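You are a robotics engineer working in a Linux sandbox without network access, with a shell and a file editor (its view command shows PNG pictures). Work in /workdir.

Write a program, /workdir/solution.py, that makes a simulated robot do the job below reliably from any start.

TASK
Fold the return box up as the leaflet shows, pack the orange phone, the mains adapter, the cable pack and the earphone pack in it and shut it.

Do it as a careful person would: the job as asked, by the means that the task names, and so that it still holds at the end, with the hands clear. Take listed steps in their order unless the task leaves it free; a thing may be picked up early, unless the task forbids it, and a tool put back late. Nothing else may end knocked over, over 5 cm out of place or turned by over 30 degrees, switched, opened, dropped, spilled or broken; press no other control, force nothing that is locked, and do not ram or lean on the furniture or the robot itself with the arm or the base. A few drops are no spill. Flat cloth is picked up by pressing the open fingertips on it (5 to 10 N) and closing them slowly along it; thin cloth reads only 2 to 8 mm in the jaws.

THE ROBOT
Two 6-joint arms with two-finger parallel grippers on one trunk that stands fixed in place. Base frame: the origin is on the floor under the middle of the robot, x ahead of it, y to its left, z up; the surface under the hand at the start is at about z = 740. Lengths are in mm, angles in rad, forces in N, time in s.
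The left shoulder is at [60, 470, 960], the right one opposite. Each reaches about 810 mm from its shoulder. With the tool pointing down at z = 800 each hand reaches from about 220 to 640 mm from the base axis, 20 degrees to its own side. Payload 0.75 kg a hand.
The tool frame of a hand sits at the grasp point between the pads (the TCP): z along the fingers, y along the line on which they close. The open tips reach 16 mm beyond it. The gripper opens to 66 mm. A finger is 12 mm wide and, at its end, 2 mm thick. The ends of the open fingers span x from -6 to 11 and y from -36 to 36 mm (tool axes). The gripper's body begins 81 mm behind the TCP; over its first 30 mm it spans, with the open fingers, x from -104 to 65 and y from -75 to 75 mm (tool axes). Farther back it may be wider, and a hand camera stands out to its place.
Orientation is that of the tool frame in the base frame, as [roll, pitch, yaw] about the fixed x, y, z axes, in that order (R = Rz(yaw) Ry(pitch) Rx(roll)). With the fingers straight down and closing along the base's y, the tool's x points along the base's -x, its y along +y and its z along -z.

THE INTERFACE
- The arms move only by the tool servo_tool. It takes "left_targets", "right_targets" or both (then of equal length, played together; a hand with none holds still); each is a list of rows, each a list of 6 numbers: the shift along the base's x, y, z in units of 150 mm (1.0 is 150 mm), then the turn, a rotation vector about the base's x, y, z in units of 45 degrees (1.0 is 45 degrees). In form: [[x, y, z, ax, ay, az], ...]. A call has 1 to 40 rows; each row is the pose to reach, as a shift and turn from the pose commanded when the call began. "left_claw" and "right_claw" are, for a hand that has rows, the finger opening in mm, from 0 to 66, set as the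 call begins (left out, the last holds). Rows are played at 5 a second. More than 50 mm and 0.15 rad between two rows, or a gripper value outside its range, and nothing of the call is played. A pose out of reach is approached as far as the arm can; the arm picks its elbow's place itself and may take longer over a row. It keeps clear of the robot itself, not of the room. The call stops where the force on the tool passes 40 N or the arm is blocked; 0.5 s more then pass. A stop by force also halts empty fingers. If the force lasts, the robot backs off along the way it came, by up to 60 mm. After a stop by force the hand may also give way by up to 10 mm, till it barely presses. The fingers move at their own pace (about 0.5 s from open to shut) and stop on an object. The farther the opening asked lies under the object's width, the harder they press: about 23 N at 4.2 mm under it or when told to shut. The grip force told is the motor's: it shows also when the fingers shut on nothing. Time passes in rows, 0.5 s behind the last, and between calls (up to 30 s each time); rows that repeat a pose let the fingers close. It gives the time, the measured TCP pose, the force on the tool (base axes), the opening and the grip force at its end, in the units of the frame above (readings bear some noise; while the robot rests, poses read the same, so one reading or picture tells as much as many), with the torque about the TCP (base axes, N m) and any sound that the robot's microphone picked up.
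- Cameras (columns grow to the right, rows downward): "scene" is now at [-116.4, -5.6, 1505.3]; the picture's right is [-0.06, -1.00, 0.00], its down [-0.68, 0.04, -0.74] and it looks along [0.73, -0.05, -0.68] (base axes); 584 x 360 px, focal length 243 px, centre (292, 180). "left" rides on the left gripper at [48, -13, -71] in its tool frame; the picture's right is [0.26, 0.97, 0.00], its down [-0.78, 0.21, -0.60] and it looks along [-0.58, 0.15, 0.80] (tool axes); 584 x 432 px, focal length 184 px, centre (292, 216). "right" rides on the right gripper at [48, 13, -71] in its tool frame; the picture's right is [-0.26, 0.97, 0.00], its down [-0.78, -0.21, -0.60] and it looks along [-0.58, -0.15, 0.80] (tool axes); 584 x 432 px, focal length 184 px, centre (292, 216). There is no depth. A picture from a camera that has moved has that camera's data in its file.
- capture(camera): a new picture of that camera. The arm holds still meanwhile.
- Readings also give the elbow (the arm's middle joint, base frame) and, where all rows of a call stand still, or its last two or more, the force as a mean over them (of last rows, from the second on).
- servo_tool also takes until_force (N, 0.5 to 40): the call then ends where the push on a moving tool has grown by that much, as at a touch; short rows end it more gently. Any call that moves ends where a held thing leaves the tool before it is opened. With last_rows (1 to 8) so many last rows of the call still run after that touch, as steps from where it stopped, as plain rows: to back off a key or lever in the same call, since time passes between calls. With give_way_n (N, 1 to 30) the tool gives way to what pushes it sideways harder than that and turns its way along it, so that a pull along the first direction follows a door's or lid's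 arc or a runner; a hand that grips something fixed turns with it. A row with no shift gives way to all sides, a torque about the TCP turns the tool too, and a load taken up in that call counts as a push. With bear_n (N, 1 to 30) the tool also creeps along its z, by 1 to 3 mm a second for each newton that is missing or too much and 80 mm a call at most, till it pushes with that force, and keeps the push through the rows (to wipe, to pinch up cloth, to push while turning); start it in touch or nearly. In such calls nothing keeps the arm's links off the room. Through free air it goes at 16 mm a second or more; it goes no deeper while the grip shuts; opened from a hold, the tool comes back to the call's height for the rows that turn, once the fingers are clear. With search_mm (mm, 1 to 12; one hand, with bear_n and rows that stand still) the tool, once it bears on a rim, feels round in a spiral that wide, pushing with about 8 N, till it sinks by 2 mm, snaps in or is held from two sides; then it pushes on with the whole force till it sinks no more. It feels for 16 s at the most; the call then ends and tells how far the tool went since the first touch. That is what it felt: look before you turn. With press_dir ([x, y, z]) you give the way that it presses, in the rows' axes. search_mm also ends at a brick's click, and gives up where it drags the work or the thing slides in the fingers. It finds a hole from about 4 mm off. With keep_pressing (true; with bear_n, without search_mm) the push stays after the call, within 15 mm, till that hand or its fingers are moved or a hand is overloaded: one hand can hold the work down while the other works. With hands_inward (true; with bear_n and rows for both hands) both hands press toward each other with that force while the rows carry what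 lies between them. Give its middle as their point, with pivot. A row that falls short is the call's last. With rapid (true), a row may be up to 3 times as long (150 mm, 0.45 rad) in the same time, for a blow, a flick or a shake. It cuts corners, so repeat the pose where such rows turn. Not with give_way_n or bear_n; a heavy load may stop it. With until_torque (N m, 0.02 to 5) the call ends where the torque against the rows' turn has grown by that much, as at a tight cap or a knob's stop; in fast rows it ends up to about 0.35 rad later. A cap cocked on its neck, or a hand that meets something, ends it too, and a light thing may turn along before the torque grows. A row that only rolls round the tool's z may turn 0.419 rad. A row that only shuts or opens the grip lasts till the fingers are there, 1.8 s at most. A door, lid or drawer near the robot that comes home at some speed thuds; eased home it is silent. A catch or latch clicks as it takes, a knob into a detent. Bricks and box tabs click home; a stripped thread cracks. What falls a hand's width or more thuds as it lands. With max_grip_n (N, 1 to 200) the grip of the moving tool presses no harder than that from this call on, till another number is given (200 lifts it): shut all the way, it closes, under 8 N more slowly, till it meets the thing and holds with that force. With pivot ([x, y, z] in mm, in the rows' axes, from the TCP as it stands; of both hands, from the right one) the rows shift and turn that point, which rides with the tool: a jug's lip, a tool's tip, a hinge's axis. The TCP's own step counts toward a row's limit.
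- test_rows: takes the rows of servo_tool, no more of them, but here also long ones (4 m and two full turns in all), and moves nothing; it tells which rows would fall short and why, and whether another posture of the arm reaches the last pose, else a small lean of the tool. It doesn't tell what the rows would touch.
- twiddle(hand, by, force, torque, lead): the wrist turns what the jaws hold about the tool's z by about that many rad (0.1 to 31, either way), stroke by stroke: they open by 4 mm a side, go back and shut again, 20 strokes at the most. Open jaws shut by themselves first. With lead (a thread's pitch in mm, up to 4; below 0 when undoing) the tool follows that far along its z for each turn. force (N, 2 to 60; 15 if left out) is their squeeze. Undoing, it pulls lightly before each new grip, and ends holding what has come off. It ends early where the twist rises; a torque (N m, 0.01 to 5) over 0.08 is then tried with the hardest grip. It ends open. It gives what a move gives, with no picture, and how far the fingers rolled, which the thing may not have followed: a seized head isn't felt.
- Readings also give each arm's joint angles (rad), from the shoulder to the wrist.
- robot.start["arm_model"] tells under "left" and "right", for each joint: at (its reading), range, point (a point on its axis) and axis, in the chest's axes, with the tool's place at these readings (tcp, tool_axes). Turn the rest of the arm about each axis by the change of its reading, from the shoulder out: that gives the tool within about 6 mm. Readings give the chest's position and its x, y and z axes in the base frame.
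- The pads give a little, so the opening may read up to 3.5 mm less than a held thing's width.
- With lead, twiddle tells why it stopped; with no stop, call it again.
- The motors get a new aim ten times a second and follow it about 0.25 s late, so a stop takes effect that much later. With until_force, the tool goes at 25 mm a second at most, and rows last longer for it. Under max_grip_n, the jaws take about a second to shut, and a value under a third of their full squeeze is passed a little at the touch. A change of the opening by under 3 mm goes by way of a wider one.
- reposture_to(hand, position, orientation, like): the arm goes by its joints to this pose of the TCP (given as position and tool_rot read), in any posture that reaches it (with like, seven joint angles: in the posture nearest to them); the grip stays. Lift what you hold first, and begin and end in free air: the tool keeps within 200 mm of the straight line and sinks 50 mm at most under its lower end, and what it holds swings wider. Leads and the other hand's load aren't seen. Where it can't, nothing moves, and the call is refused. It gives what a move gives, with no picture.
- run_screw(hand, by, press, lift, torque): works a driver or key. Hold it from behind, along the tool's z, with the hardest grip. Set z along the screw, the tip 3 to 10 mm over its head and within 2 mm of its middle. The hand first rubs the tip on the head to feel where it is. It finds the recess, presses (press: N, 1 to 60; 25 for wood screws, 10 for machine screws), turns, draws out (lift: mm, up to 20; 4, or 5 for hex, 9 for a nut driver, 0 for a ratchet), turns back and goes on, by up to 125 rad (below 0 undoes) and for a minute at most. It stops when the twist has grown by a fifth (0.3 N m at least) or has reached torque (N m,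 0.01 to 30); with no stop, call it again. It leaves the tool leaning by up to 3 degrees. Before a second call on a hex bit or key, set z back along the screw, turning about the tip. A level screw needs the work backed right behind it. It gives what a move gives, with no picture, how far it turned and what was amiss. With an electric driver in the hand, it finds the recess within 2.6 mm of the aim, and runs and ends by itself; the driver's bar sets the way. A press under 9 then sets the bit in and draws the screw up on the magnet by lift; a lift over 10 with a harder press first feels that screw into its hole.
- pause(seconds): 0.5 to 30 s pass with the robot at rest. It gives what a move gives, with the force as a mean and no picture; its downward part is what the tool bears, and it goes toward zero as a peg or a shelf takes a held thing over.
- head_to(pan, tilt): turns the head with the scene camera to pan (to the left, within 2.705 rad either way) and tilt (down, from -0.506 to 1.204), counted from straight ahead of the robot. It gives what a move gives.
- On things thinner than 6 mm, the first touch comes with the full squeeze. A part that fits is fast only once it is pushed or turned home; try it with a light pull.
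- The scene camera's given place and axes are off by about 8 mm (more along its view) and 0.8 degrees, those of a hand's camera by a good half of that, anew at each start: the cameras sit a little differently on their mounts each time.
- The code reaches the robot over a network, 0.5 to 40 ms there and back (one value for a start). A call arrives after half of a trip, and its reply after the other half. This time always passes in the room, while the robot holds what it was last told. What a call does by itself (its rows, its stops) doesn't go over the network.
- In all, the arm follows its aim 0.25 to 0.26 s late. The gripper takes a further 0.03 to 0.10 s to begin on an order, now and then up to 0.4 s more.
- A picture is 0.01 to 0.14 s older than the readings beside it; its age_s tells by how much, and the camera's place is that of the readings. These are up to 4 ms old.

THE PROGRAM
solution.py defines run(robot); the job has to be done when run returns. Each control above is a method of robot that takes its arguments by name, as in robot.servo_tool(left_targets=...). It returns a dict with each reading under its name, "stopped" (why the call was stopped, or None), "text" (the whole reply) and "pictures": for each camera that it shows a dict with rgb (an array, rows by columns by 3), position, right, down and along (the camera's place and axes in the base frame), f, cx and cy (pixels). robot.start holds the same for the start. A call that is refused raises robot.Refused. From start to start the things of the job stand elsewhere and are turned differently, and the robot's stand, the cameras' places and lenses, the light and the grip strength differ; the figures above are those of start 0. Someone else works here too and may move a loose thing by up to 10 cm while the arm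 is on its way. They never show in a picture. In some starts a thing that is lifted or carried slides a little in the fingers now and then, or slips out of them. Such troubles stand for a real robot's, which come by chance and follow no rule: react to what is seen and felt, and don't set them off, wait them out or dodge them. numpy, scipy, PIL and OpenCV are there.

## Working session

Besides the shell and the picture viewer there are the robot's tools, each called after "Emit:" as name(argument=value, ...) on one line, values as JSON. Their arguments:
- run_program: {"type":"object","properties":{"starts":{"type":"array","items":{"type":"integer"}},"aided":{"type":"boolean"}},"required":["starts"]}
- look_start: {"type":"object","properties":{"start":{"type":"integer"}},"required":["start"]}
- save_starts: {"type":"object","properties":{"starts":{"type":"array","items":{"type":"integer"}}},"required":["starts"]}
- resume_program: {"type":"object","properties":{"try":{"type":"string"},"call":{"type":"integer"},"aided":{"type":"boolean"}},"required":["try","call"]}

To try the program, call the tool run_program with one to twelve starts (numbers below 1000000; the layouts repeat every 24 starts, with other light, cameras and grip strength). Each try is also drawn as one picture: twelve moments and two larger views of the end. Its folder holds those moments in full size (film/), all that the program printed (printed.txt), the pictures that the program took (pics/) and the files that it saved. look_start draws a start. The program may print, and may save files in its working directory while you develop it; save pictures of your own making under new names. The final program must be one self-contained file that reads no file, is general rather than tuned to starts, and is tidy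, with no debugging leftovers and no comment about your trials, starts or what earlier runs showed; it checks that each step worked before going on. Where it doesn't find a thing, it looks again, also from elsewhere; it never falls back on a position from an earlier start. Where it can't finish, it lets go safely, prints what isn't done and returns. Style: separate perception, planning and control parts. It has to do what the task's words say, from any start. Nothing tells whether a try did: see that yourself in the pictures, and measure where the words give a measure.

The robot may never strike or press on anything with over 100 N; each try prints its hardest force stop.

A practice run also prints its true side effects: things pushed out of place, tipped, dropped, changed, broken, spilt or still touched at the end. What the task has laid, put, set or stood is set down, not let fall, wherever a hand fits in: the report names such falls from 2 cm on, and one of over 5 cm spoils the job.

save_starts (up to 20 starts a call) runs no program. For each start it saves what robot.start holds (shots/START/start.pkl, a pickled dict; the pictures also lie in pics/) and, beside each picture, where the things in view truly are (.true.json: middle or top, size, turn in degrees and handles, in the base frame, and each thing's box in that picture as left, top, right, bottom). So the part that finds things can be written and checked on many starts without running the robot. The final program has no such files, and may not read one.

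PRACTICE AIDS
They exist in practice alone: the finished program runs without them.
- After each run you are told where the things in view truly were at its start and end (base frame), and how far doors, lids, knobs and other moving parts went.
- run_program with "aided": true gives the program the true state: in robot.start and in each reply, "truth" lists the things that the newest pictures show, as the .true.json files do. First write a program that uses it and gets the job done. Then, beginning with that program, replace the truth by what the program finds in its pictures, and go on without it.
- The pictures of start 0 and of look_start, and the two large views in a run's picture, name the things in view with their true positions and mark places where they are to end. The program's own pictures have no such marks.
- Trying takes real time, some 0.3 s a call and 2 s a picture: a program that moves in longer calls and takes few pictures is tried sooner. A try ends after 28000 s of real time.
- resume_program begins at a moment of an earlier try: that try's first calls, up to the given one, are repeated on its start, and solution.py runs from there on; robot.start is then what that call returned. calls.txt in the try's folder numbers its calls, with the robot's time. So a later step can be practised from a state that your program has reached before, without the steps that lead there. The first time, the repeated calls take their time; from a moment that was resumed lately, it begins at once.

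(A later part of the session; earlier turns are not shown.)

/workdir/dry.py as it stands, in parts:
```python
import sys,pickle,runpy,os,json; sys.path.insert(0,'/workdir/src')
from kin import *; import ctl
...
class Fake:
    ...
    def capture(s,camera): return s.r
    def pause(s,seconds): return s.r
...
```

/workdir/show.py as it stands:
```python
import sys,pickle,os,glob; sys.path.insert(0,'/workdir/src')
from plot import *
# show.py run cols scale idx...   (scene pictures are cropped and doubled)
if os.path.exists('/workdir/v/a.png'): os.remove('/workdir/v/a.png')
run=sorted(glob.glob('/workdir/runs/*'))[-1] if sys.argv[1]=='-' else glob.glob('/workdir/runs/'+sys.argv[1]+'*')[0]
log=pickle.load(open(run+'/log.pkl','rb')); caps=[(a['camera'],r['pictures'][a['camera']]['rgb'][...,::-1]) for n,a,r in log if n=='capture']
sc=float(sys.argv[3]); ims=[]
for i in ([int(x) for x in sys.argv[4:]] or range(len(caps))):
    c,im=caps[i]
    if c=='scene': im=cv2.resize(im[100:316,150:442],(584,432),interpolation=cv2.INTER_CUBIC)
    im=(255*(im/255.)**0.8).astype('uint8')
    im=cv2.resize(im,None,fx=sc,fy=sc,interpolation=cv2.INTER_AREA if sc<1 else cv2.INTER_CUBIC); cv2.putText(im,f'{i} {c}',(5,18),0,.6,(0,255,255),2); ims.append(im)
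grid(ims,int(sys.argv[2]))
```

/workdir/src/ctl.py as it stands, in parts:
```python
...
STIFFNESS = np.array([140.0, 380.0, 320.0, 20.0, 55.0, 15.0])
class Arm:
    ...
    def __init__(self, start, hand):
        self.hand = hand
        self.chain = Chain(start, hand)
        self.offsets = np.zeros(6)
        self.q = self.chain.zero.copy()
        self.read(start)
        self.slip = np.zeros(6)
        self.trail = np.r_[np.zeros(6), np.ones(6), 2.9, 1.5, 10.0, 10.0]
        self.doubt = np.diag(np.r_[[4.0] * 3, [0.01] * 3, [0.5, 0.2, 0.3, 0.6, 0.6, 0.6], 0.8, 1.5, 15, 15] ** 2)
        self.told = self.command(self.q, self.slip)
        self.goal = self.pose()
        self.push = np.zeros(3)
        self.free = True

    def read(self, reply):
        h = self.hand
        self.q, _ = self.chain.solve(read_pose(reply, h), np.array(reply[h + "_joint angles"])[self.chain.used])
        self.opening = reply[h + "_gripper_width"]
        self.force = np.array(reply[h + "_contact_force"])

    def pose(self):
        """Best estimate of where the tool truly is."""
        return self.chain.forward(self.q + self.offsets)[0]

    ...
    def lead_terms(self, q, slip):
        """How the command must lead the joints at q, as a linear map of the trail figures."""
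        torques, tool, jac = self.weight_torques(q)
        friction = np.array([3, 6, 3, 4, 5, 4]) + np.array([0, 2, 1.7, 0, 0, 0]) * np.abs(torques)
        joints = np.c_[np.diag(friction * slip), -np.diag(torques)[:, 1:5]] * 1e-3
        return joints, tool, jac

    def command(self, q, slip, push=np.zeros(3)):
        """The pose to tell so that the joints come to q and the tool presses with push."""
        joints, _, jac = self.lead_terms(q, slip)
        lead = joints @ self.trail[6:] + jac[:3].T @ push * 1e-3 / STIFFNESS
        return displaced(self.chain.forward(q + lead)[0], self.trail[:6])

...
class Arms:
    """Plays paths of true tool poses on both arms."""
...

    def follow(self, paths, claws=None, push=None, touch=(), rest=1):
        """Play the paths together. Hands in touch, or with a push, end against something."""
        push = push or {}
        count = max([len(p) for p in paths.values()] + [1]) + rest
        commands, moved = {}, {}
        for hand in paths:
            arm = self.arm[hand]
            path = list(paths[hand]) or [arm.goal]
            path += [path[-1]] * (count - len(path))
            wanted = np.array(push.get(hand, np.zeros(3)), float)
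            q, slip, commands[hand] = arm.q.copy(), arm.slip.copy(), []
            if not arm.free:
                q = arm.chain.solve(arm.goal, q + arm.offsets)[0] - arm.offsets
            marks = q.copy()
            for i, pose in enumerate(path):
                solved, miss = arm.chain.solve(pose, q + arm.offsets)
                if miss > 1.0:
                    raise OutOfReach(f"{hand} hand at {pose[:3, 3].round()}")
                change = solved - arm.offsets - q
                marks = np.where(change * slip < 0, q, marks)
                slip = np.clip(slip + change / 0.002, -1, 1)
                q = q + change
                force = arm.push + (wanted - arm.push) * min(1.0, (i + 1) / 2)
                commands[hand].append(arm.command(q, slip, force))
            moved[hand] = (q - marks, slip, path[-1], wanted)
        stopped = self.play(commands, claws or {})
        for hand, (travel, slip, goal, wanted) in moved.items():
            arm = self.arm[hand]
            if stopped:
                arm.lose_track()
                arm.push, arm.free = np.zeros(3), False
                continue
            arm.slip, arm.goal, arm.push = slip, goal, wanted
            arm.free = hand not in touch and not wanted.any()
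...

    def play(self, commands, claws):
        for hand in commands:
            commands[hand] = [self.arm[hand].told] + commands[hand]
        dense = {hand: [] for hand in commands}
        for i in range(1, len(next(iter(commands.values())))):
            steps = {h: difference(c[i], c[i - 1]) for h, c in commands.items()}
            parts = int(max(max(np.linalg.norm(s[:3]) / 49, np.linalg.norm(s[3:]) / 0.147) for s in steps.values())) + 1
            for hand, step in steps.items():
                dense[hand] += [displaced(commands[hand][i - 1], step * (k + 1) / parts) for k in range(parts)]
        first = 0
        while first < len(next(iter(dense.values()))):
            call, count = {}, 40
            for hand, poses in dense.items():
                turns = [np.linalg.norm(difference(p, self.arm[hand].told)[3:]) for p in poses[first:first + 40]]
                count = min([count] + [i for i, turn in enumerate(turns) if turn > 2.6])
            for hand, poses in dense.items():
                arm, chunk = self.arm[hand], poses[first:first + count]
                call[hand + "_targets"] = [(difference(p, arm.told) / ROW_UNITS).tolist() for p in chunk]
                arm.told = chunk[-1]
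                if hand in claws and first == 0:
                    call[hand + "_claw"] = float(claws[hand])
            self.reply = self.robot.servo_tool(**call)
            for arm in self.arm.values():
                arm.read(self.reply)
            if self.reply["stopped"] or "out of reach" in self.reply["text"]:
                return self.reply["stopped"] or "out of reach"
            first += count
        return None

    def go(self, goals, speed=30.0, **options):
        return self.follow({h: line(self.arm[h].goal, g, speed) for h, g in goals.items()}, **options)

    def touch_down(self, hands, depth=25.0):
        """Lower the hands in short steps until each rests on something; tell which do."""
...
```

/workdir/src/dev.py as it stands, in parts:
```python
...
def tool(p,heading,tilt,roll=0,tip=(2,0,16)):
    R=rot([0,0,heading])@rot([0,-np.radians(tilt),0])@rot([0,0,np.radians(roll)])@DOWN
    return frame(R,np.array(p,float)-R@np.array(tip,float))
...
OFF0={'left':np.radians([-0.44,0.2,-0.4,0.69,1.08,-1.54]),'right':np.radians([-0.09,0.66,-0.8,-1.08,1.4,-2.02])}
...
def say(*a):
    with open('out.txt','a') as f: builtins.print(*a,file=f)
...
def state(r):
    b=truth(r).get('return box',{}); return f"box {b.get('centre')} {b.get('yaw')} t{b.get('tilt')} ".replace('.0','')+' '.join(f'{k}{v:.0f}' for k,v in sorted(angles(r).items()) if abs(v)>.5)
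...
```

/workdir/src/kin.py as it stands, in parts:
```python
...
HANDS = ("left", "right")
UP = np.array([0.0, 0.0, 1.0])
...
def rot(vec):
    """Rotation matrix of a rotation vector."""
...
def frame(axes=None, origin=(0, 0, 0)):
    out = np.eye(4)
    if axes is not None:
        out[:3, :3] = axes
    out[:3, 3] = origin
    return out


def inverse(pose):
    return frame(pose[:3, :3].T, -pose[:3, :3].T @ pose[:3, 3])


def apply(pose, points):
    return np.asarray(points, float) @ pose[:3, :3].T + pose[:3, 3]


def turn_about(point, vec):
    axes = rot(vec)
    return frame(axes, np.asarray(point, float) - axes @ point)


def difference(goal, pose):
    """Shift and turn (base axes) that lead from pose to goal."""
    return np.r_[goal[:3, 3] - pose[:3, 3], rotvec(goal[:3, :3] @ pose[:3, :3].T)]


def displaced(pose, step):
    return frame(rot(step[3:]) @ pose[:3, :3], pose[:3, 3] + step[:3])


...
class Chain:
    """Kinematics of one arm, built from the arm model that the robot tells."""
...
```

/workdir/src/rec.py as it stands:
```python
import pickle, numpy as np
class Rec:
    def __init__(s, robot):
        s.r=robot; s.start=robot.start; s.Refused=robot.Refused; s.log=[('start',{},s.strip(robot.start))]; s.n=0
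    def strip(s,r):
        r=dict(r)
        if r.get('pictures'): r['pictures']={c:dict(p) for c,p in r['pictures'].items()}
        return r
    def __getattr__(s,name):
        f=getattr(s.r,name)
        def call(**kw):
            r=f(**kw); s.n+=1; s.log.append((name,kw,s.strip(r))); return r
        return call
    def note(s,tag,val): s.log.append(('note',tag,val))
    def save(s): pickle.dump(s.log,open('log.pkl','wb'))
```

```bash
cd /workdir; python - <<'E'
import re
s=open('src/ctl.py').read()
s=s.replace('def follow(self, paths, claws=None, push=None, touch=(), rest=1):','def follow(self, paths, claws=None, push=None, touch=(), rest=1, **extras):')
s=s.replace("""            wanted = np.array(push.get(hand, np.zeros(3)), float)
""","""            pushes = np.atleast_2d(np.array(push.get(hand, np.zeros(3)), float))
""")
s=s.replace("""                force = arm.push + (wanted - arm.push) * min(1.0, (i + 1) / 2)
""","""                wanted = pushes[min(i, len(pushes) - 1)]
                force = wanted if i else (arm.push + wanted) / 2 if count > 1 else wanted
""")
s=s.replace("stopped = self.play(commands, claws or {})","stopped = self.play(commands, claws or {}, extras)")
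s=s.replace("def play(self, commands, claws):","def play(self, commands, claws, extras):")
s=s.replace("call, count = {}, 40","call, count = dict(extras), 40")
open('src/ctl.py','w').write(s)
E
cat > solution.py <<'E'
import sys; sys.path.insert(0,'/workdir/src')
from dev import *
@wrap
def run(robot):
    A=Arms(robot)
    for h in HANDS: A[h].offsets=OFF0[h]; A[h].goal=A[h].pose()
    B=frame(rot([0,0,np.radians(165.3)]),[408,26,741.5])
    h='right'; a=A[h]
    def rep(t):
        say(t,f"err {B[:3,:3].T@difference(a.pose(),a.goal)[:3]} F {B[:3,:3].T@a.force} w {a.opening:.1f} g {A.reply[h+'_finger_force']:.1f}",(A.reply['stopped'] or '')[:30],state(A.reply))
    P=lambda x,y,z=0:apply(B,[x,y,z])
    hd=np.radians(75.3); Y=B[:3,1]
    def G(z,ang,w=62):
        T=tool(P(-92-w/2,0,z),hd,32,0,(9,0,16))
        return turn_about(P(-92,0,z),Y*np.radians(ang))@T
    A.go({h:G(80,-2),'left':tool([300,300,900],-.6,10)},claws={h:62})
    A.go({h:G(24,-2)},speed=12); A.go({h:G(10,-2)},speed=6)
    say(A.touch_down([h])); rep('c')
    dz=a.pose()[2,3]-G(1.5,-2)[2,3]; say('dz',dz)
    robot.capture(camera='right')
    A.follow({h:[G(1.5+dz,-2)]},push={h:-8*UP}); rep('p')
    for w in (58,55,52):
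        A.follow({h:[G(1.5+dz,-2,max(w,56))]},claws={h:w},push={h:-10*UP},rest=3); rep(w)
    robot.capture(camera='right')
    for t in (2,8,16,24,32,40,48):
        A.go({h:G(1.5+dz,t,56)},push={h:-14*UP}); rep(f'a{t}')
    robot.capture(camera='right')
    A.follow({h:[]},claws={h:66},push={h:-10*UP},rest=4); rep('open')
    A.go({h:displaced(a.goal,np.r_[0,0,40,0,0,0])}); rep('up')
    robot.capture(camera='right')
    say(state(robot.pause(seconds=10)))
E
python dry.py 0
```

```text
left min [ 0.6 -0.2  1.6 -0.   0.8  0. ] max [ 0.9  0.1  2.3 -0.   1.4  0.8] last [ 0.6 -0.2  2.3 -0.   0.8  0. ] minabs q4 0.84
right min [ 0.7  0.2  0.8 -1.8  0.2 -0.9] max [0.9 1.1 1.4 0.5 1.6 1. ] last [ 0.9  0.8  1.4 -1.6  0.4  0.9] minabs q4 0.22
25 calls
```

Emit:
run_program(starts=[0], aided=true)

```text
start 0: the program ran to its end; ended at 39 s after 28 calls; force stops 0; side effects: none; picture: runs/011_start0/film.png
truly, at the start (base frame, mm): return box middle [408.0, 26.0, 741.0], turned 165.0 degrees; orange phone middle [404.0, 377.0, 748.0], turned 114.0 degrees; return box inside top [408.0, 24.0, 743.0], turned 165.0 degrees; mains adapter middle [635.0, 276.0, 751.0], turned 11.0 degrees; cable pack middle [383.0, -351.0, 750.0], turned -24.0 degrees; earphone pack middle [629.0, -350.0, 749.0], turned 174.0 degrees; return box right front ear middle [314.0, 154.0, 741.0], turned to -0.0 degrees (shut 90.0, open 0.0); return box right side middle [288.0, 57.0, 741.0], turned to 0.0 degrees (shut 90.0, open 0.0); return box front wall middle [433.0, 122.0, 741.0], turned to -0.0 degrees (shut 90.0, open 0.0); return box wall top middle [440.0, 149.0, 741.0], turned to -0.0 degrees (shut 90.0, open 0.0); return box inner wall middle [447.0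, 175.0, 741.0], turned to -0.0 degrees (shut 90.0, open 0.0); return box lid middle [359.0, -160.0, 741.0], turned to -0.0 degrees (shut 90.0, open 0.0); return box right lid wing middle [249.0, -134.0, 741.0], turned to 0.0 degrees (shut 90.0, open 0.0); return box lid flap middle [337.0, -246.0, 741.0], turned to 0.0 degrees (shut 90.0, open 0.0); return box right back ear middle [264.0, -38.0, 741.0], turned to 0.0 degrees (shut 90.0, open 0.0); return box back wall middle [383.0, -70.0, 741.0], turned to -0.0 degrees (shut 90.0, open 0.0)
truly, at the end (base frame, mm): return box middle [404.0, 21.0, 741.0], turned 165.0 degrees; orange phone middle [404.0, 377.0, 748.0], turned 114.0 degrees; return box inside top [403.0, 20.0, 743.0], turned 165.0 degrees; mains adapter middle [635.0, 276.0, 751.0], turned 11.0 degrees; cable pack middle [383.0, -351.0, 750.0], turned -24.0 degrees; earphone pack middle [629.0, -350.0, 749.0], turned 174.0 degrees; return box left side middle [523.0, -11.0, 742.0], turned to 0.1 degrees (shut 90.0, open 0.0); return box left front ear middle [549.0, 85.0, 742.0], turned to 0.0 degrees (shut 90.0, open 0.0); return box front wall middle [430.0, 117.0, 742.0], turned to 0.1 degrees (shut 90.0, open 0.0); return box back wall middle [377.0, -74.0, 742.0], turned to 0.0 degrees (shut 90.0, open 0.0); return box wall top middle [437.0, 144.0, 742.0], turned to -0.0 degrees (shut 90.0, open 0.0); return box inner wall middle [445.0, 170.0, 742.0], turned to -0.0 degrees (shut 90.0, open 0.0); return box left lid wing middle [461.0, -197.0, 742.0], turned to 0.0 degrees (shut 90.0, open 0.0); return box right front ear middle [311.0, 151.0, 742.0], turned to 0.0 degrees (shut 90.0, open 0.0); white plug middle [310.0, 463.0, 744.0],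 turned 0.0 degrees; return box lid middle [353.0, -164.0, 742.0], turned to -0.0 degrees (shut 90.0, open 0.0)
truly, parts that move: return box right front ear turns from 90 (shut) to 0 (open) degrees: -0 at the start, -0 to -0 on the way, 0 at the end; return box right side turns from 90 (shut) to 0 (open) degrees: 0 at the start, 0 to 0 on the way, 0 at the end; return box front wall turns from 90 (shut) to 0 (open) degrees: -0 at the start, -0 to 0.1 on the way, 0.1 at the end; return box wall top turns from 90 (shut) to 0 (open) degrees: -0 at the start, -0 to -0 on the way, -0 at the end; return box inner wall turns from 90 (shut) to 0 (open) degrees: -0 at the start, -0 to -0 on the way, -0 at the end; return box lid turns from 90 (shut) to 0 (open) degrees: -0 at the start, -0 to -0 on the way, -0 at the end; return box right lid wing turns from 90 (shut) to 0 (open) degrees: 0 at the start, 0 to 0 on the way, 0 at the end; return box lid flap turns from 90 (shut) to 0 (open) degrees: 0 at the start, 0 to 0 on the way, 0 at the end
```

```bash
cd /workdir; cat $(ls -d runs/* | tail -1)/out.txt; python show.py - 2 1
```

```text
['right']
c err [0. 0. 0.] F [10.1 15.3 11.7] w 62.1 g 0.6  box [410, 29, 741] 166 t0 
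dz -1.108362231514434
p err [-1.4  1.   0.6] F [-10.8 -15.7  -3.5] w 62.1 g 0.0  box [408, 25, 741] 165 t0 
58 err [-1.4  2.8  0.4] F [-10.3 -13.   -1.8] w 57.9 g 0.0  box [407, 24, 741] 165 t0 
55 err [-1.1  2.3  0.4] F [-11.1 -16.    0. ] w 54.7 g 0.1  box [408, 24, 741] 165 t0 
52 err [-0.1  2.6  0.3] F [-11.9 -14.8   1.6] w 52.5 g 1.4  box [408, 24, 741] 165 t0 
a2 err [0.6 3.3 0.1] F [-10.7 -16.    2.2] w 51.8 g 0.1  box [407, 23, 741] 165 t0 
a8 err [ 0.7  3.7 -0.1] F [ -9.9 -13.6   2.4] w 51.5 g 0.1  box [407, 22, 741] 165 t0 
a16 err [ 0.5  3.7 -0.2] F [ -9.8 -13.2   3.7] w 51.2 g 0.0  box [407, 22, 741] 165 t0 
a24 err [ 0.4  4.2 -0.4] F [ -7.7 -13.6   2.6] w 51.2 g 0.1  box [406, 22, 741] 165 t0 
a32 err [-0.1  4.4  0.4] F [ -4.6 -12.1   0.8] w 50.9 g 0.1  box [406, 22, 741] 165 t0 
a40 err [-0.4  3.7  0.9] F [-4.4 -3.8  4. ] w 51.2 g 0.1  box [406, 22, 741] 165 t0 
a48 err [0.2 2.8 0.8] F [-0.4  1.5 16.4] w 49.9 g 0.0  box [406, 22, 741] 165 t0 
open err [-3.6  2.6  5.7] F [-0.4  1.5 17. ] w 63.4 g 0.1  box [406, 22, 741] 165 t0 
up err [ 1.  -0.5  0.6] F [-2.8 -9.7 -6.4] w 65.9 g 0.0  box [404, 21, 741] 165 t0 
box [404, 21, 741] 165 t0 
```

View /workdir/v/a.png

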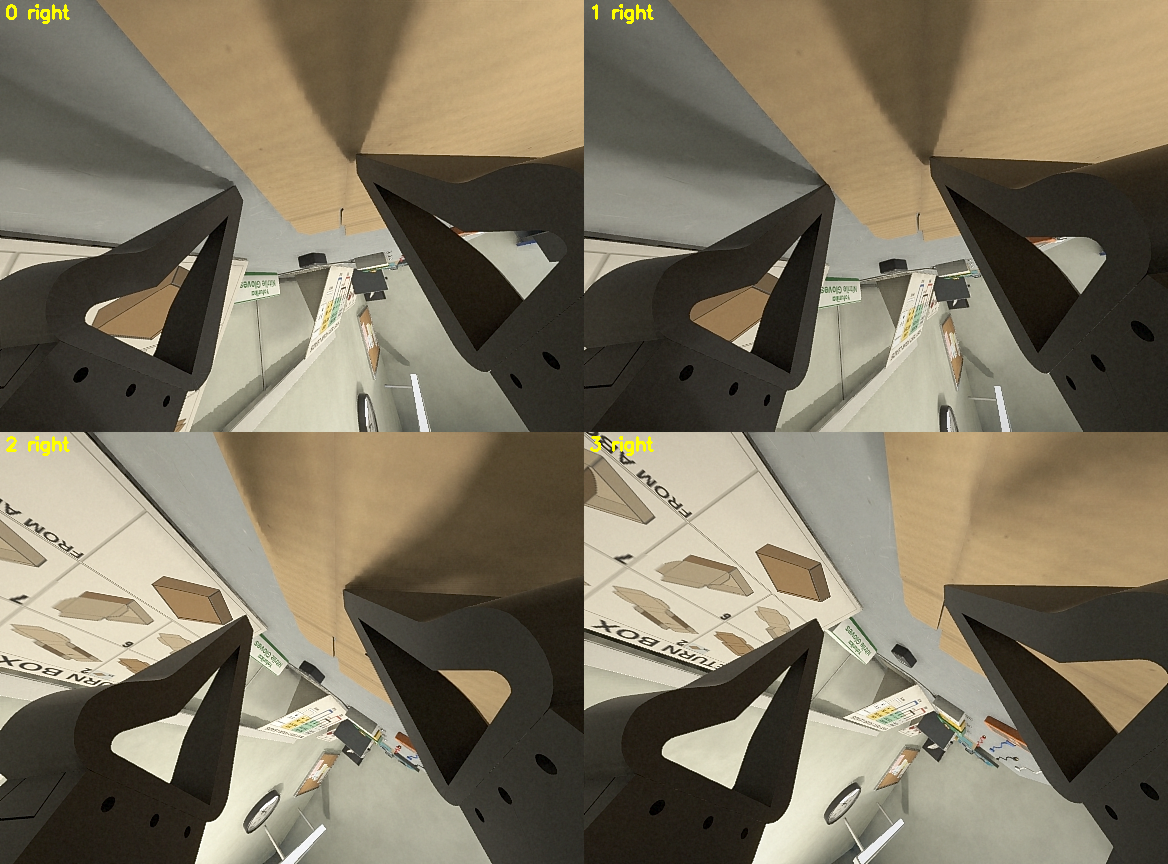

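```bash
cd /workdir; python - <<'E'
s=open('src/ctl.py').read()
s=s.replace("""        lead = joints @ self.trail[6:] + jac[:3].T @ push * 1e-3 / STIFFNESS
""","""        wrench = np.r_[push, np.cross(tool[:3, :3] @ self.contact, push)]
        lead = joints @ self.trail[6:] + jac.T @ wrench * 1e-3 / STIFFNESS
""").replace("""        joints, _, jac = self.lead_terms(q, slip)
        wrench""","""        joints, tool, jac = self.lead_terms(q, slip)
        wrench""").replace("""        self.slip = np.zeros(6)
        self.trail""","""        self.slip = np.zeros(6)
        self.contact = np.array([4.0, 0.0, 16.0])
        self.trail""")
open('src/ctl.py','w').write(s)
E
cat > solution.py <<'E'
import sys; sys.path.insert(0,'/workdir/src')
from dev import *
@wrap
def run(robot):
    A=Arms(robot)
    for h in HANDS: A[h].offsets=OFF0[h]; A[h].goal=A[h].pose()
    B=frame(rot([0,0,np.radians(165.3)]),[408,26,741.5])
    h='right'; a=A[h]
    def rep(t):
        say(t,f"err {B[:3,:3].T@difference(a.pose(),a.goal)[:3]} F {B[:3,:3].T@a.force} w {a.opening:.1f} g {A.reply[h+'_finger_force']:.1f}",(A.reply['stopped'] or '')[:30],state(A.reply))
    P=lambda x,y,z=0:apply(B,[x,y,z])
    hd=np.radians(75.3); Y=B[:3,1]
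    def G(z,ang,w=66):
        T=tool(P(-87-w/2,0,z),hd,32,0,(9,0,16))
        return turn_about(P(-87,0,z),Y*np.radians(ang))@T
    A.go({h:G(80,-1),'left':tool([300,300,900],-.6,10)},claws={h:66})
    A.go({h:G(24,-1)},speed=12); A.go({h:G(10,-1)},speed=6)
    say(A.touch_down([h])); rep('c')
    s=np.sign((a.goal[:3,1]@B[:3,0])); a.contact=np.array([9,s*33,16])
    D=frame(None,a.pose()[:3,3]-G(1.5,-1)[:3,3]); say(D[:3,3])
    A.follow({h:[]},push={h:-14*UP}); rep('p')
    robot.capture(camera='right')
    A.follow({h:[]},claws={h:0},push={h:-14*UP},rest=8,max_grip_n=7); rep('grip')
    robot.capture(camera='right')
    if a.opening<45: return
    for t in (4,8,16,24,32,40,48):
        A.go({h:D@G(1.5,t,a.opening)},push={h:-16*UP}); rep(f'a{t}')
        if a.opening<35: return
    robot.capture(camera='right')
    A.follow({h:[]},claws={h:66},push={h:-10*UP},rest=4); rep('open')
    for t in (30,15,0): A.go({h:D@G(1.5,t,66)},push={h:-8*UP}); rep(f'b{t}')
    A.go({h:displaced(a.goal,np.r_[0,0,60,0,0,0])}); rep('up')
    robot.capture(camera='right')
    say(state(robot.pause(seconds=10)))
E
python dry.py 0
```

```text
left min [ 0.6 -0.2  1.6 -0.   0.8  0. ] max [ 0.9  0.1  2.3 -0.   1.4  0.8] last [ 0.6 -0.2  2.3 -0.   0.8  0. ] minabs q4 0.84
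right min [ 0.7  0.2  0.9 -0.   0.7 -0.9] max [0.9 1.1 1.4 0.5 1.6 0.8] last [ 0.7  1.1  0.9  0.5  0.7 -0.9] minabs q4 0.72
14 calls
```

Emit:
run_program(starts=[0], aided=true)

```text
start 0: the program ran to its end; ended at 20 s after 14 calls; force stops 0; side effects: rb box is still touched; rb box left side is still touched; picture: runs/012_start0/film.png
truly, at the start (base frame, mm): return box middle [408.0, 26.0, 741.0], turned 165.0 degrees; orange phone middle [404.0, 377.0, 748.0], turned 114.0 degrees; return box inside top [408.0, 24.0, 743.0], turned 165.0 degrees; mains adapter middle [635.0, 276.0, 751.0], turned 11.0 degrees; cable pack middle [383.0, -351.0, 750.0], turned -24.0 degrees; earphone pack middle [629.0, -350.0, 749.0], turned 174.0 degrees; return box right front ear middle [314.0, 154.0, 741.0], turned to -0.0 degrees (shut 90.0, open 0.0); return box right side middle [288.0, 57.0, 741.0], turned to 0.0 degrees (shut 90.0, open 0.0); return box front wall middle [433.0, 122.0, 741.0], turned to -0.0 degrees (shut 90.0, open 0.0); return box wall top middle [440.0, 149.0, 741.0], turned to -0.0 degrees (shut 90.0, open 0.0); return box inner wall middle [447.0, 175.0, 741.0], turned to -0.0 degrees (shut 90.0, open 0.0); return box lid middle [359.0, -160.0, 741.0], turned to -0.0 degrees (shut 90.0, open 0.0); return box right lid wing middle [249.0, -134.0, 741.0], turned to 0.0 degrees (shut 90.0, open 0.0); return box lid flap middle [337.0, -246.0, 741.0], turned to 0.0 degrees (shut 90.0, open 0.0); return box right back ear middle [264.0, -38.0, 741.0], turned to 0.0 degrees (shut 90.0, open 0.0); return box back wall middle [383.0, -70.0, 741.0], turned to -0.0 degrees (shut 90.0, open 0.0)
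truly, at the end (base frame, mm): return box middle [424.0, 30.0, 741.0], turned 165.0 degrees; orange phone middle [404.0, 377.0, 748.0], turned 114.0 degrees; return box inside top [424.0, 28.0, 743.0], turned 165.0 degrees; mains adapter middle [635.0, 276.0, 751.0], turned 11.0 degrees; cable pack middle [383.0, -351.0, 750.0], turned -24.0 degrees; earphone pack middle [629.0, -350.0, 749.0], turned 174.0 degrees; return box left side middle [544.0, -2.0, 741.0], turned to 0.1 degrees (shut 90.0, open 0.0); return box left front ear middle [569.0, 95.0, 742.0], turned to 0.2 degrees (shut 90.0, open 0.0); return box left back ear middle [519.0, -97.0, 742.0], turned to 0.1 degrees (shut 90.0, open 0.0); return box front wall middle [449.0, 125.0, 742.0], turned to 0.2 degrees (shut 90.0, open 0.0); return box back wall middle [399.0, -66.0, 742.0], turned to 0.1 degrees (shut 90.0, open 0.0); return box wall top middle [456.0, 152.0, 742.0], turned to -0.0 degrees (shut 90.0, open 0.0); return box inner wall middle [463.0, 179.0, 742.0], turned to -0.0 degrees (shut 90.0, open 0.0); return box left lid wing middle [484.0, -188.0, 742.0], turned to 0.1 degrees (shut 90.0, open 0.0); return box lid middle [376.0, -156.0, 742.0], turned to -0.1 degrees (shut 90.0, open 0.0); return box right side middle [305.0, 61.0, 742.0], turned to 0.0 degrees (shut 90.0, open 0.0)
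truly, parts that move: return box right front ear turns from 90 (shut) to 0 (open) degrees: -0 at the start, -0 to -0 on the way, -0 at the end; return box right side turns from 90 (shut) to 0 (open) degrees: 0 at the start, 0 to 0 on the way, 0 at the end; return box front wall turns from 90 (shut) to 0 (open) degrees: -0 at the start, -0 to 0.2 on the way, 0.2 at the end; return box wall top turns from 90 (shut) to 0 (open) degrees: -0 at the start, -0 to -0 on the way, -0 at the end; return box inner wall turns from 90 (shut) to 0 (open) degrees: -0 at the start, -0 to -0 on the way, -0 at the end; return box lid turns from 90 (shut) to 0 (open) degrees: -0 at the start, -0.1 to -0 on the way, -0.1 at the end; return box right lid wing turns from 90 (shut) to 0 (open) degrees: 0 at the start, 0 to 0 on the way, 0 at the end; return box lid flap turns from 90 (shut) to 0 (open) degrees: 0 at the start, 0 to 0 on the way, 0 at the end
```

```bash
cd /workdir; cat $(ls -d runs/* | tail -1)/out.txt; python show.py - 2 0.8
```

```text
['right']
c err [0. 0. 0.] F [ 9.4 15.2 11.2] w 65.9 g 0.0  box [411, 30, 741] 166 t0 
[ 1.9  4.5 -1.4]
p err [-0.  -1.2  0.7] F [ 6.4  5.3 12. ] w 65.9 g 0.1  box [411, 30, 741] 166 t0 
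grip err [ 7.1 -4.1  0.2] F [ -4.2 -11.1  15. ] w 8.6 g 4.3  box [424, 30, 741] 165 t0 
```

View /workdir/v/a.png

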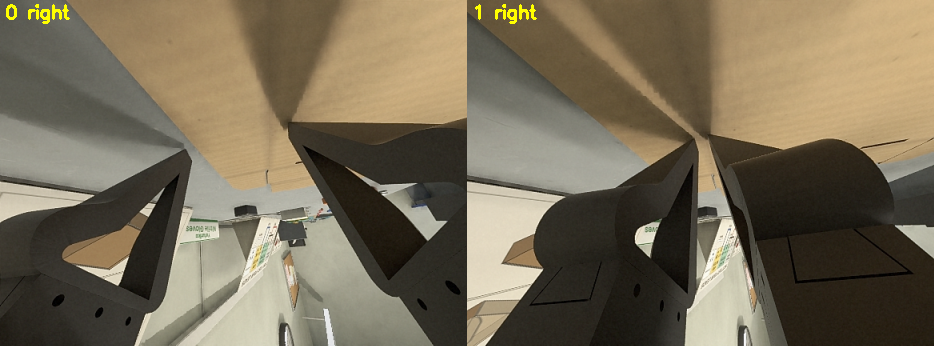

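```bash
cd /workdir; cat > solution.py <<'E'
import sys; sys.path.insert(0,'/workdir/src')
from dev import *
@wrap
def run(robot):
    A=Arms(robot)
    for h in HANDS: A[h].offsets=OFF0[h]; A[h].goal=A[h].pose()
    B=frame(rot([0,0,np.radians(165.3)]),[408,26,741.5])
    def rep(t):
        say(t,*[f"{h[0]} tip {apply(inverse(B)@A[h].pose(),A[h].contact)} F {B[:3,:3].T@A[h].force}" for h in HANDS],(A.reply['stopped'] or '')[:30],state(A.reply))
    X,Y=B[:3,0],B[:3,1]
    S={'left':1,'right':-1}; R={}
    for h,hd,t in (('left',-104.7,8),('right',75.3,32)):
        T=tool([0,0,0],np.radians(hd),t); R[h]=rot(Y*np.radians(8*S[h]))@T[:3,:3]
        A[h].contact=np.array([9,np.sign(R[h][:,1]@X*S[h])*33,16])
    dz={h:0 for h in HANDS}
    def G(h,x,z): return frame(R[h],apply(B,[S[h]*x,-10,z+dz[h]])-R[h]@A[h].contact)
    A.go({h:G(h,154,80) for h in HANDS})
    A.go({h:G(h,154,22) for h in HANDS},speed=12); A.go({h:G(h,154,7) for h in HANDS},speed=6)
    L=A.touch_down(HANDS,depth=18); say(L); rep('c')
    for h in L: dz[h]=A[h].pose()[2,3]-G(h,154,-1.5)[2,3]
    say(dz)
    A.go({h:G(h,148,-1.5) for h in HANDS},speed=2,touch=HANDS); rep('in')
    for N in (4,8):
        A.go({h:G(h,148.6,-1.5) for h in HANDS},push={h:-S[h]*X*N-UP for h in HANDS}); rep(f'N{N}')
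    for h in HANDS: robot.capture(camera=h)
    N=12; last=0
    for t in (5,10,20,30,45):
        aa=np.radians(np.linspace(last,t,4)[1:]); last=t
        A.follow({h:[G(h,99+49.6*np.cos(a),49.6*np.sin(a)-1.5) for a in aa] for h in HANDS},push={h:[-S[h]*X*N*np.cos(a*.6)-UP*N*np.sin(a*.6) for a in aa] for h in HANDS}); rep(f'a{t}')
    for h in HANDS: robot.capture(camera=h)
    A.go({h:G(h,158,36) for h in HANDS},speed=5); rep('rel')
    say(state(robot.pause(seconds=10)))
    for h in HANDS: robot.capture(camera=h)
E
python dry.py 0
```

```text
left min [ 0.9  0.2  1.5 -0.1  0.6 -0.7] max [ 1.1  0.6  1.8 -0.   1.4  0.8] last [ 1.1  0.6  1.8 -0.   0.6 -0.7] minabs q4 0.57
right min [ 0.7  0.2  0.6  0.   1.  -0.8] max [0.9 1.2 1.3 0.5 1.6 0.8] last [ 0.7  1.2  0.6  0.5  1.  -0.8] minabs q4 0.95
6 callsTraceback (most recent call last):
  File "/workdir/dry.py", line 27, in <module>
    try: runpy.run_path('/workdir/solution.py')['run'](f)
         ~~~~~~~~~~~~~~~~~~~~~~~~~~~~~~~~~~~~~~~~~~~~~^^^
  File "/workdir/src/dev.py", line 14, in run
    try: main(robot)
         ~~~~^^^^^^^
  File "/workdir/solution.py", line 19, in run
    L=A.touch_down(HANDS,depth=18); say(L); rep('c')
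  File "/workdir/src/ctl.py", line 189, in touch_down
    self.follow({h: [displaced(self.arm[h].goal, np.r_[-steps[h] * UP, 0, 0, 0])] for h in moving},
    ~~~~~~~~~~~^^^^^^^^^^^^^^^^^^^^^^^^^^^^^^^^^^^^^^^^^^^^^^^^^^^^^^^^^^^^^^^^^^^^^^^^^^^^^^^^^^^^
                touch=moving, rest=0)
                ^^^^^^^^^^^^^^^^^^^^^
  File "/workdir/src/ctl.py", line 129, in follow
    raise OutOfReach(f"{hand} hand at {pose[:3, 3].round()}")
ctl.OutOfReach: right hand at [530.   3. 759.]
```

Emit:
run_program(starts=[0], aided=true)

```text
start 0: the program crashed; ended at 10 s after 6 calls; force stops 0; side effects: none; picture: runs/013_start0/film.png
truly, at the start (base frame, mm): return box middle [408.0, 26.0, 741.0], turned 165.0 degrees; orange phone middle [404.0, 377.0, 748.0], turned 114.0 degrees; return box inside top [408.0, 24.0, 743.0], turned 165.0 degrees; mains adapter middle [635.0, 276.0, 751.0], turned 11.0 degrees; cable pack middle [383.0, -351.0, 750.0], turned -24.0 degrees; earphone pack middle [629.0, -350.0, 749.0], turned 174.0 degrees; return box right front ear middle [314.0, 154.0, 741.0], turned to -0.0 degrees (shut 90.0, open 0.0); return box right side middle [288.0, 57.0, 741.0], turned to 0.0 degrees (shut 90.0, open 0.0); return box front wall middle [433.0, 122.0, 741.0], turned to -0.0 degrees (shut 90.0, open 0.0); return box wall top middle [440.0, 149.0, 741.0], turned to -0.0 degrees (shut 90.0, open 0.0); return box inner wall middle [447.0, 175.0, 741.0], turned to -0.0 degrees (shut 90.0, open 0.0); return box lid middle [359.0, -160.0, 741.0], turned to -0.0 degrees (shut 90.0, open 0.0); return box right lid wing middle [249.0, -134.0, 741.0], turned to 0.0 degrees (shut 90.0, open 0.0); return box lid flap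 middle [337.0, -246.0, 741.0], turned to 0.0 degrees (shut 90.0, open 0.0); return box right back ear middle [264.0, -38.0, 741.0], turned to 0.0 degrees (shut 90.0, open 0.0); return box back wall middle [383.0, -70.0, 741.0], turned to -0.0 degrees (shut 90.0, open 0.0)
truly, at the end (base frame, mm): return box middle [408.0, 26.0, 741.0], turned 165.0 degrees; orange phone middle [404.0, 377.0, 748.0], turned 114.0 degrees; return box inside top [408.0, 24.0, 743.0], turned 165.0 degrees; mains adapter middle [635.0, 276.0, 751.0], turned 11.0 degrees; cable pack middle [383.0, -351.0, 750.0], turned -24.0 degrees; earphone pack middle [629.0, -350.0, 749.0], turned 174.0 degrees; return box left side middle [528.0, -5.0, 741.0], turned to 0.0 degrees (shut 90.0, open 0.0); return box right side middle [288.0, 57.0, 741.0], turned to 0.0 degrees (shut 90.0, open 0.0); return box left front ear middle [553.0, 91.0, 741.0], turned to -0.0 degrees (shut 90.0, open 0.0); return box right front ear middle [314.0, 154.0, 741.0], turned to -0.0 degrees (shut 90.0, open 0.0); return box right back ear middle [264.0, -38.0, 741.0], turned to 0.0 degrees (shut 90.0, open 0.0); return box left back ear middle [503.0, -100.0, 741.0], turned to 0.0 degrees (shut 90.0, open 0.0); return box front wall middle [433.0, 122.0, 741.0], turned to -0.0 degrees (shut 90.0, open 0.0); return box back wall middle [383.0, -70.0, 741.0], turned to -0.0 degrees (shut 90.0, open 0.0); return box wall top middle [440.0, 149.0, 741.0], turned to -0.0 degrees (shut 90.0, open 0.0); return box inner wall middle [447.0, 175.0, 741.0], turned to -0.0 degrees (shut 90.0, open 0.0)
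truly, parts that move: return box right front ear turns from 90 (shut) to 0 (open) degrees: -0 at the start, -0 to -0 on the way, -0 at the end; return box right side turns from 90 (shut) to 0 (open) degrees: 0 at the start, 0 to 0 on the way, 0 at the end; return box front wall turns from 90 (shut) to 0 (open) degrees: -0 at the start, -0 to -0 on the way, -0 at the end; return box wall top turns from 90 (shut) to 0 (open) degrees: -0 at the start, -0 to -0 on the way, -0 at the end; return box inner wall turns from 90 (shut) to 0 (open) degrees: -0 at the start, -0 to -0 on the way, -0 at the end; return box lid turns from 90 (shut) to 0 (open) degrees: -0 at the start, -0 to -0 on the way, -0 at the end; return box right lid wing turns from 90 (shut) to 0 (open) degrees: 0 at the start, 0 to 0 on the way, 0 at the end; return box lid flap turns from 90 (shut) to 0 (open) degrees: 0 at the start, 0 to 0 on the way, 0 at the end
Traceback (most recent call last):
  File "/workdir/src/dev.py", line 14, in run
    try: main(robot)
         ~~~~^^^^^^^
  File "solution.py", line 19, in run
    L=A.touch_down(HANDS,depth=18); say(L); rep('c')
  File "/workdir/src/ctl.py", line 189, in touch_down
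    self.follow({h: [displaced(self.arm[h].goal, np.r_[-steps[h] * UP, 0, 0, 0])] for h in moving},
    ~~~~~~~~~~~^^^^^^^^^^^^^^^^^^^^^^^^^^^^^^^^^^^^^^^^^^^^^^^^^^^^^^^^^^^^^^^^^^^^^^^^^^^^^^^^^^^^
  File "/workdir/src/ctl.py", line 129, in follow
    raise OutOfReach(f"{hand} hand at {pose[:3, 3].round()}")
ctl.OutOfReach: right hand at [530.   3. 759.]
```

```bash
cd /workdir; cat $(ls -d runs/* | tail -1)/out.txt; python show.py - 2 0.7
```

```text
cat: runs/013_start0/out.txt: No such file or directory
Traceback (most recent call last):
  File "/workdir/show.py", line 13, in <module>
    grid(ims,int(sys.argv[2]))
    ~~~~^^^^^^^^^^^^^^^^^^^^^^
  File "/workdir/src/plot.py", line 19, in grid
    h=max(i.shape[0] for i in ims); w=max(i.shape[1] for i in ims)
ValueError: max() iterable argument is empty
```

```bash
cd /workdir; sed -i "s/('right',75.3,32)/('right',75.3,42)/; s/rot(Y\*np.radians(8\*S\[h\]))/rot(Y*np.radians(7*S[h]))/" solution.py; python dry.py 0 2>&1 | tail -4
```

```text
left min [ 0.9  0.2  1.5 -0.1  0.6 -0.8] max [1.1 0.6 1.8 0.  1.4 0.8] last [ 1.1  0.5  1.8 -0.   0.7 -0.7] minabs q4 0.55
right min [ 0.6  0.2  0.9  0.   0.7 -1.1] max [0.9 1.1 1.4 0.9 1.6 0.8] last [ 0.6  1.   0.9  0.8  0.8 -1. ] minabs q4 0.69
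24 calls
```

Emit:
run_program(starts=[0], aided=true)

```text
start 0: the program ran to its end; ended at 38 s after 29 calls; force stops 0; side effects: none; picture: runs/014_start0/film.png
truly, at the start (base frame, mm): return box middle [408.0, 26.0, 741.0], turned 165.0 degrees; orange phone middle [404.0, 377.0, 748.0], turned 114.0 degrees; return box inside top [408.0, 24.0, 743.0], turned 165.0 degrees; mains adapter middle [635.0, 276.0, 751.0], turned 11.0 degrees; cable pack middle [383.0, -351.0, 750.0], turned -24.0 degrees; earphone pack middle [629.0, -350.0, 749.0], turned 174.0 degrees; return box right front ear middle [314.0, 154.0, 741.0], turned to -0.0 degrees (shut 90.0, open 0.0); return box right side middle [288.0, 57.0, 741.0], turned to 0.0 degrees (shut 90.0, open 0.0); return box front wall middle [433.0, 122.0, 741.0], turned to -0.0 degrees (shut 90.0, open 0.0); return box wall top middle [440.0, 149.0, 741.0], turned to -0.0 degrees (shut 90.0, open 0.0); return box inner wall middle [447.0, 175.0, 741.0], turned to -0.0 degrees (shut 90.0, open 0.0); return box lid middle [359.0, -160.0, 741.0], turned to -0.0 degrees (shut 90.0, open 0.0); return box right lid wing middle [249.0, -134.0, 741.0], turned to 0.0 degrees (shut 90.0, open 0.0); return box lid flap middle [337.0, -246.0, 741.0], turned to 0.0 degrees (shut 90.0, open 0.0); return box right back ear middle [264.0, -38.0, 741.0], turned to 0.0 degrees (shut 90.0, open 0.0); return box back wall middle [383.0, -70.0, 741.0], turned to -0.0 degrees (shut 90.0, open 0.0)
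truly, at the end (base frame, mm): return box middle [410.0, 26.0, 742.0], turned 165.0 degrees; orange phone middle [404.0, 377.0, 748.0], turned 114.0 degrees; return box inside top [410.0, 24.0, 743.0], turned 165.0 degrees; mains adapter middle [635.0, 276.0, 751.0], turned 11.0 degrees; cable pack middle [383.0, -351.0, 750.0], turned -24.0 degrees; earphone pack middle [629.0, -350.0, 749.0], turned 174.0 degrees; return box left side middle [530.0, -7.0, 742.0], turned to -0.0 degrees (shut 90.0, open 0.0); return box right side middle [291.0, 58.0, 742.0], turned to 0.9 degrees (shut 90.0, open 0.0); return box left front ear middle [556.0, 90.0, 742.0], turned to 0.1 degrees (shut 90.0, open 0.0); return box right front ear middle [317.0, 155.0, 742.0], turned to -0.1 degrees (shut 90.0, open 0.0); return box right back ear middle [266.0, -37.0, 742.0], turned to -0.1 degrees (shut 90.0, open 0.0); return box left back ear middle [504.0, -101.0, 742.0], turned to 0.1 degrees (shut 90.0, open 0.0); return box front wall middle [436.0, 121.0, 742.0], turned to -0.0 degrees (shut 90.0, open 0.0); return box back wall middle [385.0, -70.0, 742.0], turned to -0.1 degrees (shut 90.0, open 0.0); return box wall top middle [444.0, 148.0, 742.0], turned to 0.0 degrees (shut 90.0, open 0.0); return box inner wall middle [451.0, 174.0, 742.0], turned to 0.0 degrees (shut 90.0, open 0.0)
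truly, parts that move: return box right front ear turns from 90 (shut) to 0 (open) degrees: -0 at the start, -0.1 to 0.1 on the way, -0.1 at the end; return box right side turns from 90 (shut) to 0 (open) degrees: 0 at the start, 0 to 2.2 on the way, 0.9 at the end; return box front wall turns from 90 (shut) to 0 (open) degrees: -0 at the start, -0 to -0 on the way, -0 at the end; return box wall top turns from 90 (shut) to 0 (open) degrees: -0 at the start, -0 to -0 on the way, 0 at the end; return box inner wall turns from 90 (shut) to 0 (open) degrees: -0 at the start, -0 to -0 on the way, 0 at the end; return box lid turns from 90 (shut) to 0 (open) degrees: -0 at the start, -0 to -0 on the way, -0 at the end; return box right lid wing turns from 90 (shut) to 0 (open) degrees: 0 at the start, 0 to 0 on the way, 0 at the end; return box lid flap turns from 90 (shut) to 0 (open) degrees: 0 at the start, 0 to 0 on the way, 0 at the end
```

```bash
cd /workdir; cat $(ls -d runs/* | tail -1)/out.txt; python show.py - 2 0.7
```

```text
['right', 'left']
c l tip [153.2  -9.7  -2.9] F [ 8.4 -8.5 14.1] r tip [-155.4  -13.7   -2.3] F [ 7.  11.6 12. ]  box [408, 26, 741] 165 t0 
{'left': np.float64(-1.3147235678537754), 'right': np.float64(-1.2400523985015752)}
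in l tip [148.6 -10.6  -2. ] F [ 8.7 -7.4  2.7] r tip [-147.3  -10.2   -1.8] F [-13.  -15.2  -6.4]  box [408, 26, 741] 165 t0 
N4 l tip [146.9 -10.   -2.1] F [2.4 3.3 2.7] r tip [-145.8  -12.     0.8] F [ 0.1  6.  -1.2]  box [409, 26, 743] 166 t1 
N8 l tip [145.9 -10.2  -2.3] F [11.1  0.7  5.6] r tip [-146.3  -11.2    0.2] F [-12.9  -4.3  -3.9]  box [409, 25, 742] 165 t0 
a5 l tip [145.4 -10.8  -2.1] F [12.5  3.6 -7.3] r tip [-146.4  -10.7   10.2] F [-26.  -13.3  -6. ]  box [409, 25, 747] 165 t2 BW-1
a10 l tip [146.6 -12.1  -1.1] F [17.4 -0.9 -8. ] r tip [-145.5   -9.7    9.4] F [-21.4  -6.1  -6.1]  box [408, 26, 747] 165 t2 
a20 l tip [146.3 -12.3   6.8] F [15.   2.5 -9.1] r tip [-145.5   -7.5   18.3] F [-26.8 -11.1  -6.3]  box [408, 25, 756] 164 t2 BW-1
a30 l tip [147.6 -14.5   9.9] F [ 22.2  -2.  -10.3] r tip [-144.4   -5.7   26.1] F [-29.1 -12.4  -5.4]  box [407, 25, 761] 164 t3 BW-1
a45 l tip [143.7 -14.8  18.4] F [23.8 -2.1 -9.9] r tip [-147.5    2.8   33.2] F [-31.6 -11.9  -4.2]  box [409, 20, 768] 162 t4 BW-1 RS2
rel l tip [156.3 -10.8  35.1] F [-9.   9.2 -4.2] r tip [-158.8  -10.6   33.8] F [12.2 14.4  2.8]  box [410, 26, 742] 165 t0 RS1
box [410, 26, 742] 165 t0 RS1
```

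```bash
cd /workdir; cat > solution.py <<'E'
import sys; sys.path.insert(0,'/workdir/src')
from dev import *
@wrap
def run(robot):
    A=Arms(robot)
    for h in HANDS: A[h].offsets=OFF0[h]; A[h].goal=A[h].pose()
    B=frame(rot([0,0,np.radians(165.3)]),[408,26,741.5])
    def rep(t):
        say(t,*[f"{h[0]} tip {apply(inverse(B)@A[h].pose(),A[h].contact)} F {B[:3,:3].T@A[h].force}" for h in HANDS],(A.reply['stopped'] or '')[:30],state(A.reply))
    X,Y=B[:3,0],B[:3,1]
    S={'left':1,'right':-1}; R={}
    for h,hd,t in (('left',-104.7,38),('right',75.3,42)):
        R[h]=tool([0,0,0],np.radians(hd),t)[:3,:3]
        A[h].contact=np.array([9,np.sign(R[h][:,1]@X*S[h])*33,16])
    dz={h:0 for h in HANDS}
    def G(h,x,z,roll=-7):
        Q=rot(-Y*np.radians(roll*S[h]))@R[h]
        return frame(Q,apply(B,[S[h]*x,-15*S[h],z+dz[h]])-Q@A[h].contact)
    A.go({h:G(h,154,80) for h in HANDS})
    A.go({h:G(h,154,22) for h in HANDS},speed=12); A.go({h:G(h,154,7) for h in HANDS},speed=6)
    L=A.touch_down(HANDS,depth=18)
    for h in L: dz[h]=A[h].pose()[2,3]-G(h,154,-1.5)[2,3]
    A.go({h:G(h,148,-1.5) for h in HANDS},speed=2,touch=HANDS); rep('in')
    A.go({h:G(h,148.6,-1.5) for h in HANDS},push={h:-S[h]*X*7-UP*2 for h in HANDS}); rep('N')
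    N=9; last=0
    for t in (5,10,20,30,40,50):
        aa=np.radians(np.linspace(last,t,4)[1:]); last=t
        A.follow({h:[G(h,99+49.6*np.cos(a),49.6*np.sin(a)-1.5,np.degrees(np.arcsin((49.6*np.sin(a)-3)/66))) for a in aa] for h in HANDS},push={h:[-S[h]*X*N*np.cos(a)-UP*N*np.sin(a) for a in aa] for h in HANDS}); rep(f'a{t}')
    robot.capture(camera='scene')
    for h in HANDS: robot.capture(camera=h)
    A.go({h:G(h,156,45,20) for h in HANDS},speed=5); rep('rel')
    say(state(robot.pause(seconds=10)))
    robot.capture(camera='scene')
E
python dry.py 0 2>&1 | tail -4
```

```text
    ~~~~~~~~^^^^^^^^^^^^^^^^^^^^^^^^^^^^^^^^^^^^^^^^^^^^^^^^^^^^^^^^^^^^^^^^^^^^^^^^^^^^^^^^^^^^^^^^^^^^^^^^^^^^^^^^^^^^^^^^^^^^^^^^^^^^^^^^^^^^^^^^^^^^^^^^^^^^^^^^^^^^^^^^^^^^^^^^^^^^^^^^^^^^^^^^^^^^^^^^^^
  File "/workdir/src/ctl.py", line 129, in follow
    raise OutOfReach(f"{hand} hand at {pose[:3, 3].round()}")
ctl.OutOfReach: right hand at [498. -17. 774.]
```

```bash
cd /workdir; python dry.py 0 2>/dev/null | tail -4; python - <<'E'
import sys,pickle; sys.path.insert(0,'src')
from dev import *
np.set_printoptions(precision=3)
st=pickle.load(open('shots/0/start.pkl','rb'))
c=Chain(st,'right'); print(c.limits.T); print(c.zero); print(c.points); print(c.axes); print(c.tool)
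E
```

```text
left min [ 0.7  0.1  1.5 -0.   0.4 -2.4] max [0.9 0.8 2.1 1.5 1.4 0.8] last [ 0.7  0.8  1.6  0.9  1.  -1.5] minabs q4 0.45
right min [ 0.6  0.2  1.1  0.   0.  -2.5] max [0.9 1.  1.5 1.9 1.6 0.8] last [ 0.8  0.8  1.5  1.9  0.  -2.5] minabs q4 0.05
24 calls
[[-3.054 -1.815  0.035 -3.054 -1.833 -3.054]
 [ 3.054  1.222  3.107  3.054  2.199  3.054]]
[0.882 0.169 1.319 0.003 1.664 0.879]
[[  60.006 -469.812  911.9  ]
 [  60.006 -469.812  960.   ]
 [ 129.423 -385.526 1245.7  ]
 [ 256.254 -231.651 1262.1  ]
 [ 319.569 -154.764 1270.3  ]
 [ 318.569 -155.464 1165.5  ]]
[[ 0.     0.     1.   ]
 [-0.772  0.636  0.   ]
 [-0.772  0.636  0.   ]
 [ 0.634  0.769  0.082]
 [-0.772  0.636  0.003]
 [-0.009 -0.007 -1.   ]]
[[  -1.      -0.002   -0.008  317.769]
 [  -0.002    1.      -0.007 -156.064]
 [   0.009   -0.007   -1.    1070.5  ]
 [   0.       0.       0.       1.   ]]
```

```bash
cd /workdir; python - <<'E'
s=open('solution.py').read()
s=s.replace("Q=rot(-Y*np.radians(roll*S[h]))@R[h]","Q=rot(-Y*np.radians(roll*S[h]))@rot(X*np.radians(.55*max(roll+5,0)*(h=='right')))@R[h]").replace("-104.7,38","-104.7,45")
open('solution.py','w').write(s)
E
python dry.py 0 2>&1 | tail -4
```

```text
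left min [ 0.6  0.1  1.5 -0.   0.4 -2.7] max [0.9 0.8 2.1 1.7 1.4 0.8] last [ 0.7  0.6  1.8  1.1  0.9 -1.8] minabs q4 0.45
right min [ 0.6  0.2  1.1 -0.6  0.4 -1.3] max [0.9 1.  1.5 0.9 1.6 0.8] last [ 0.8  0.8  1.2 -0.   0.4 -0.6] minabs q4 0.4
25 calls
```

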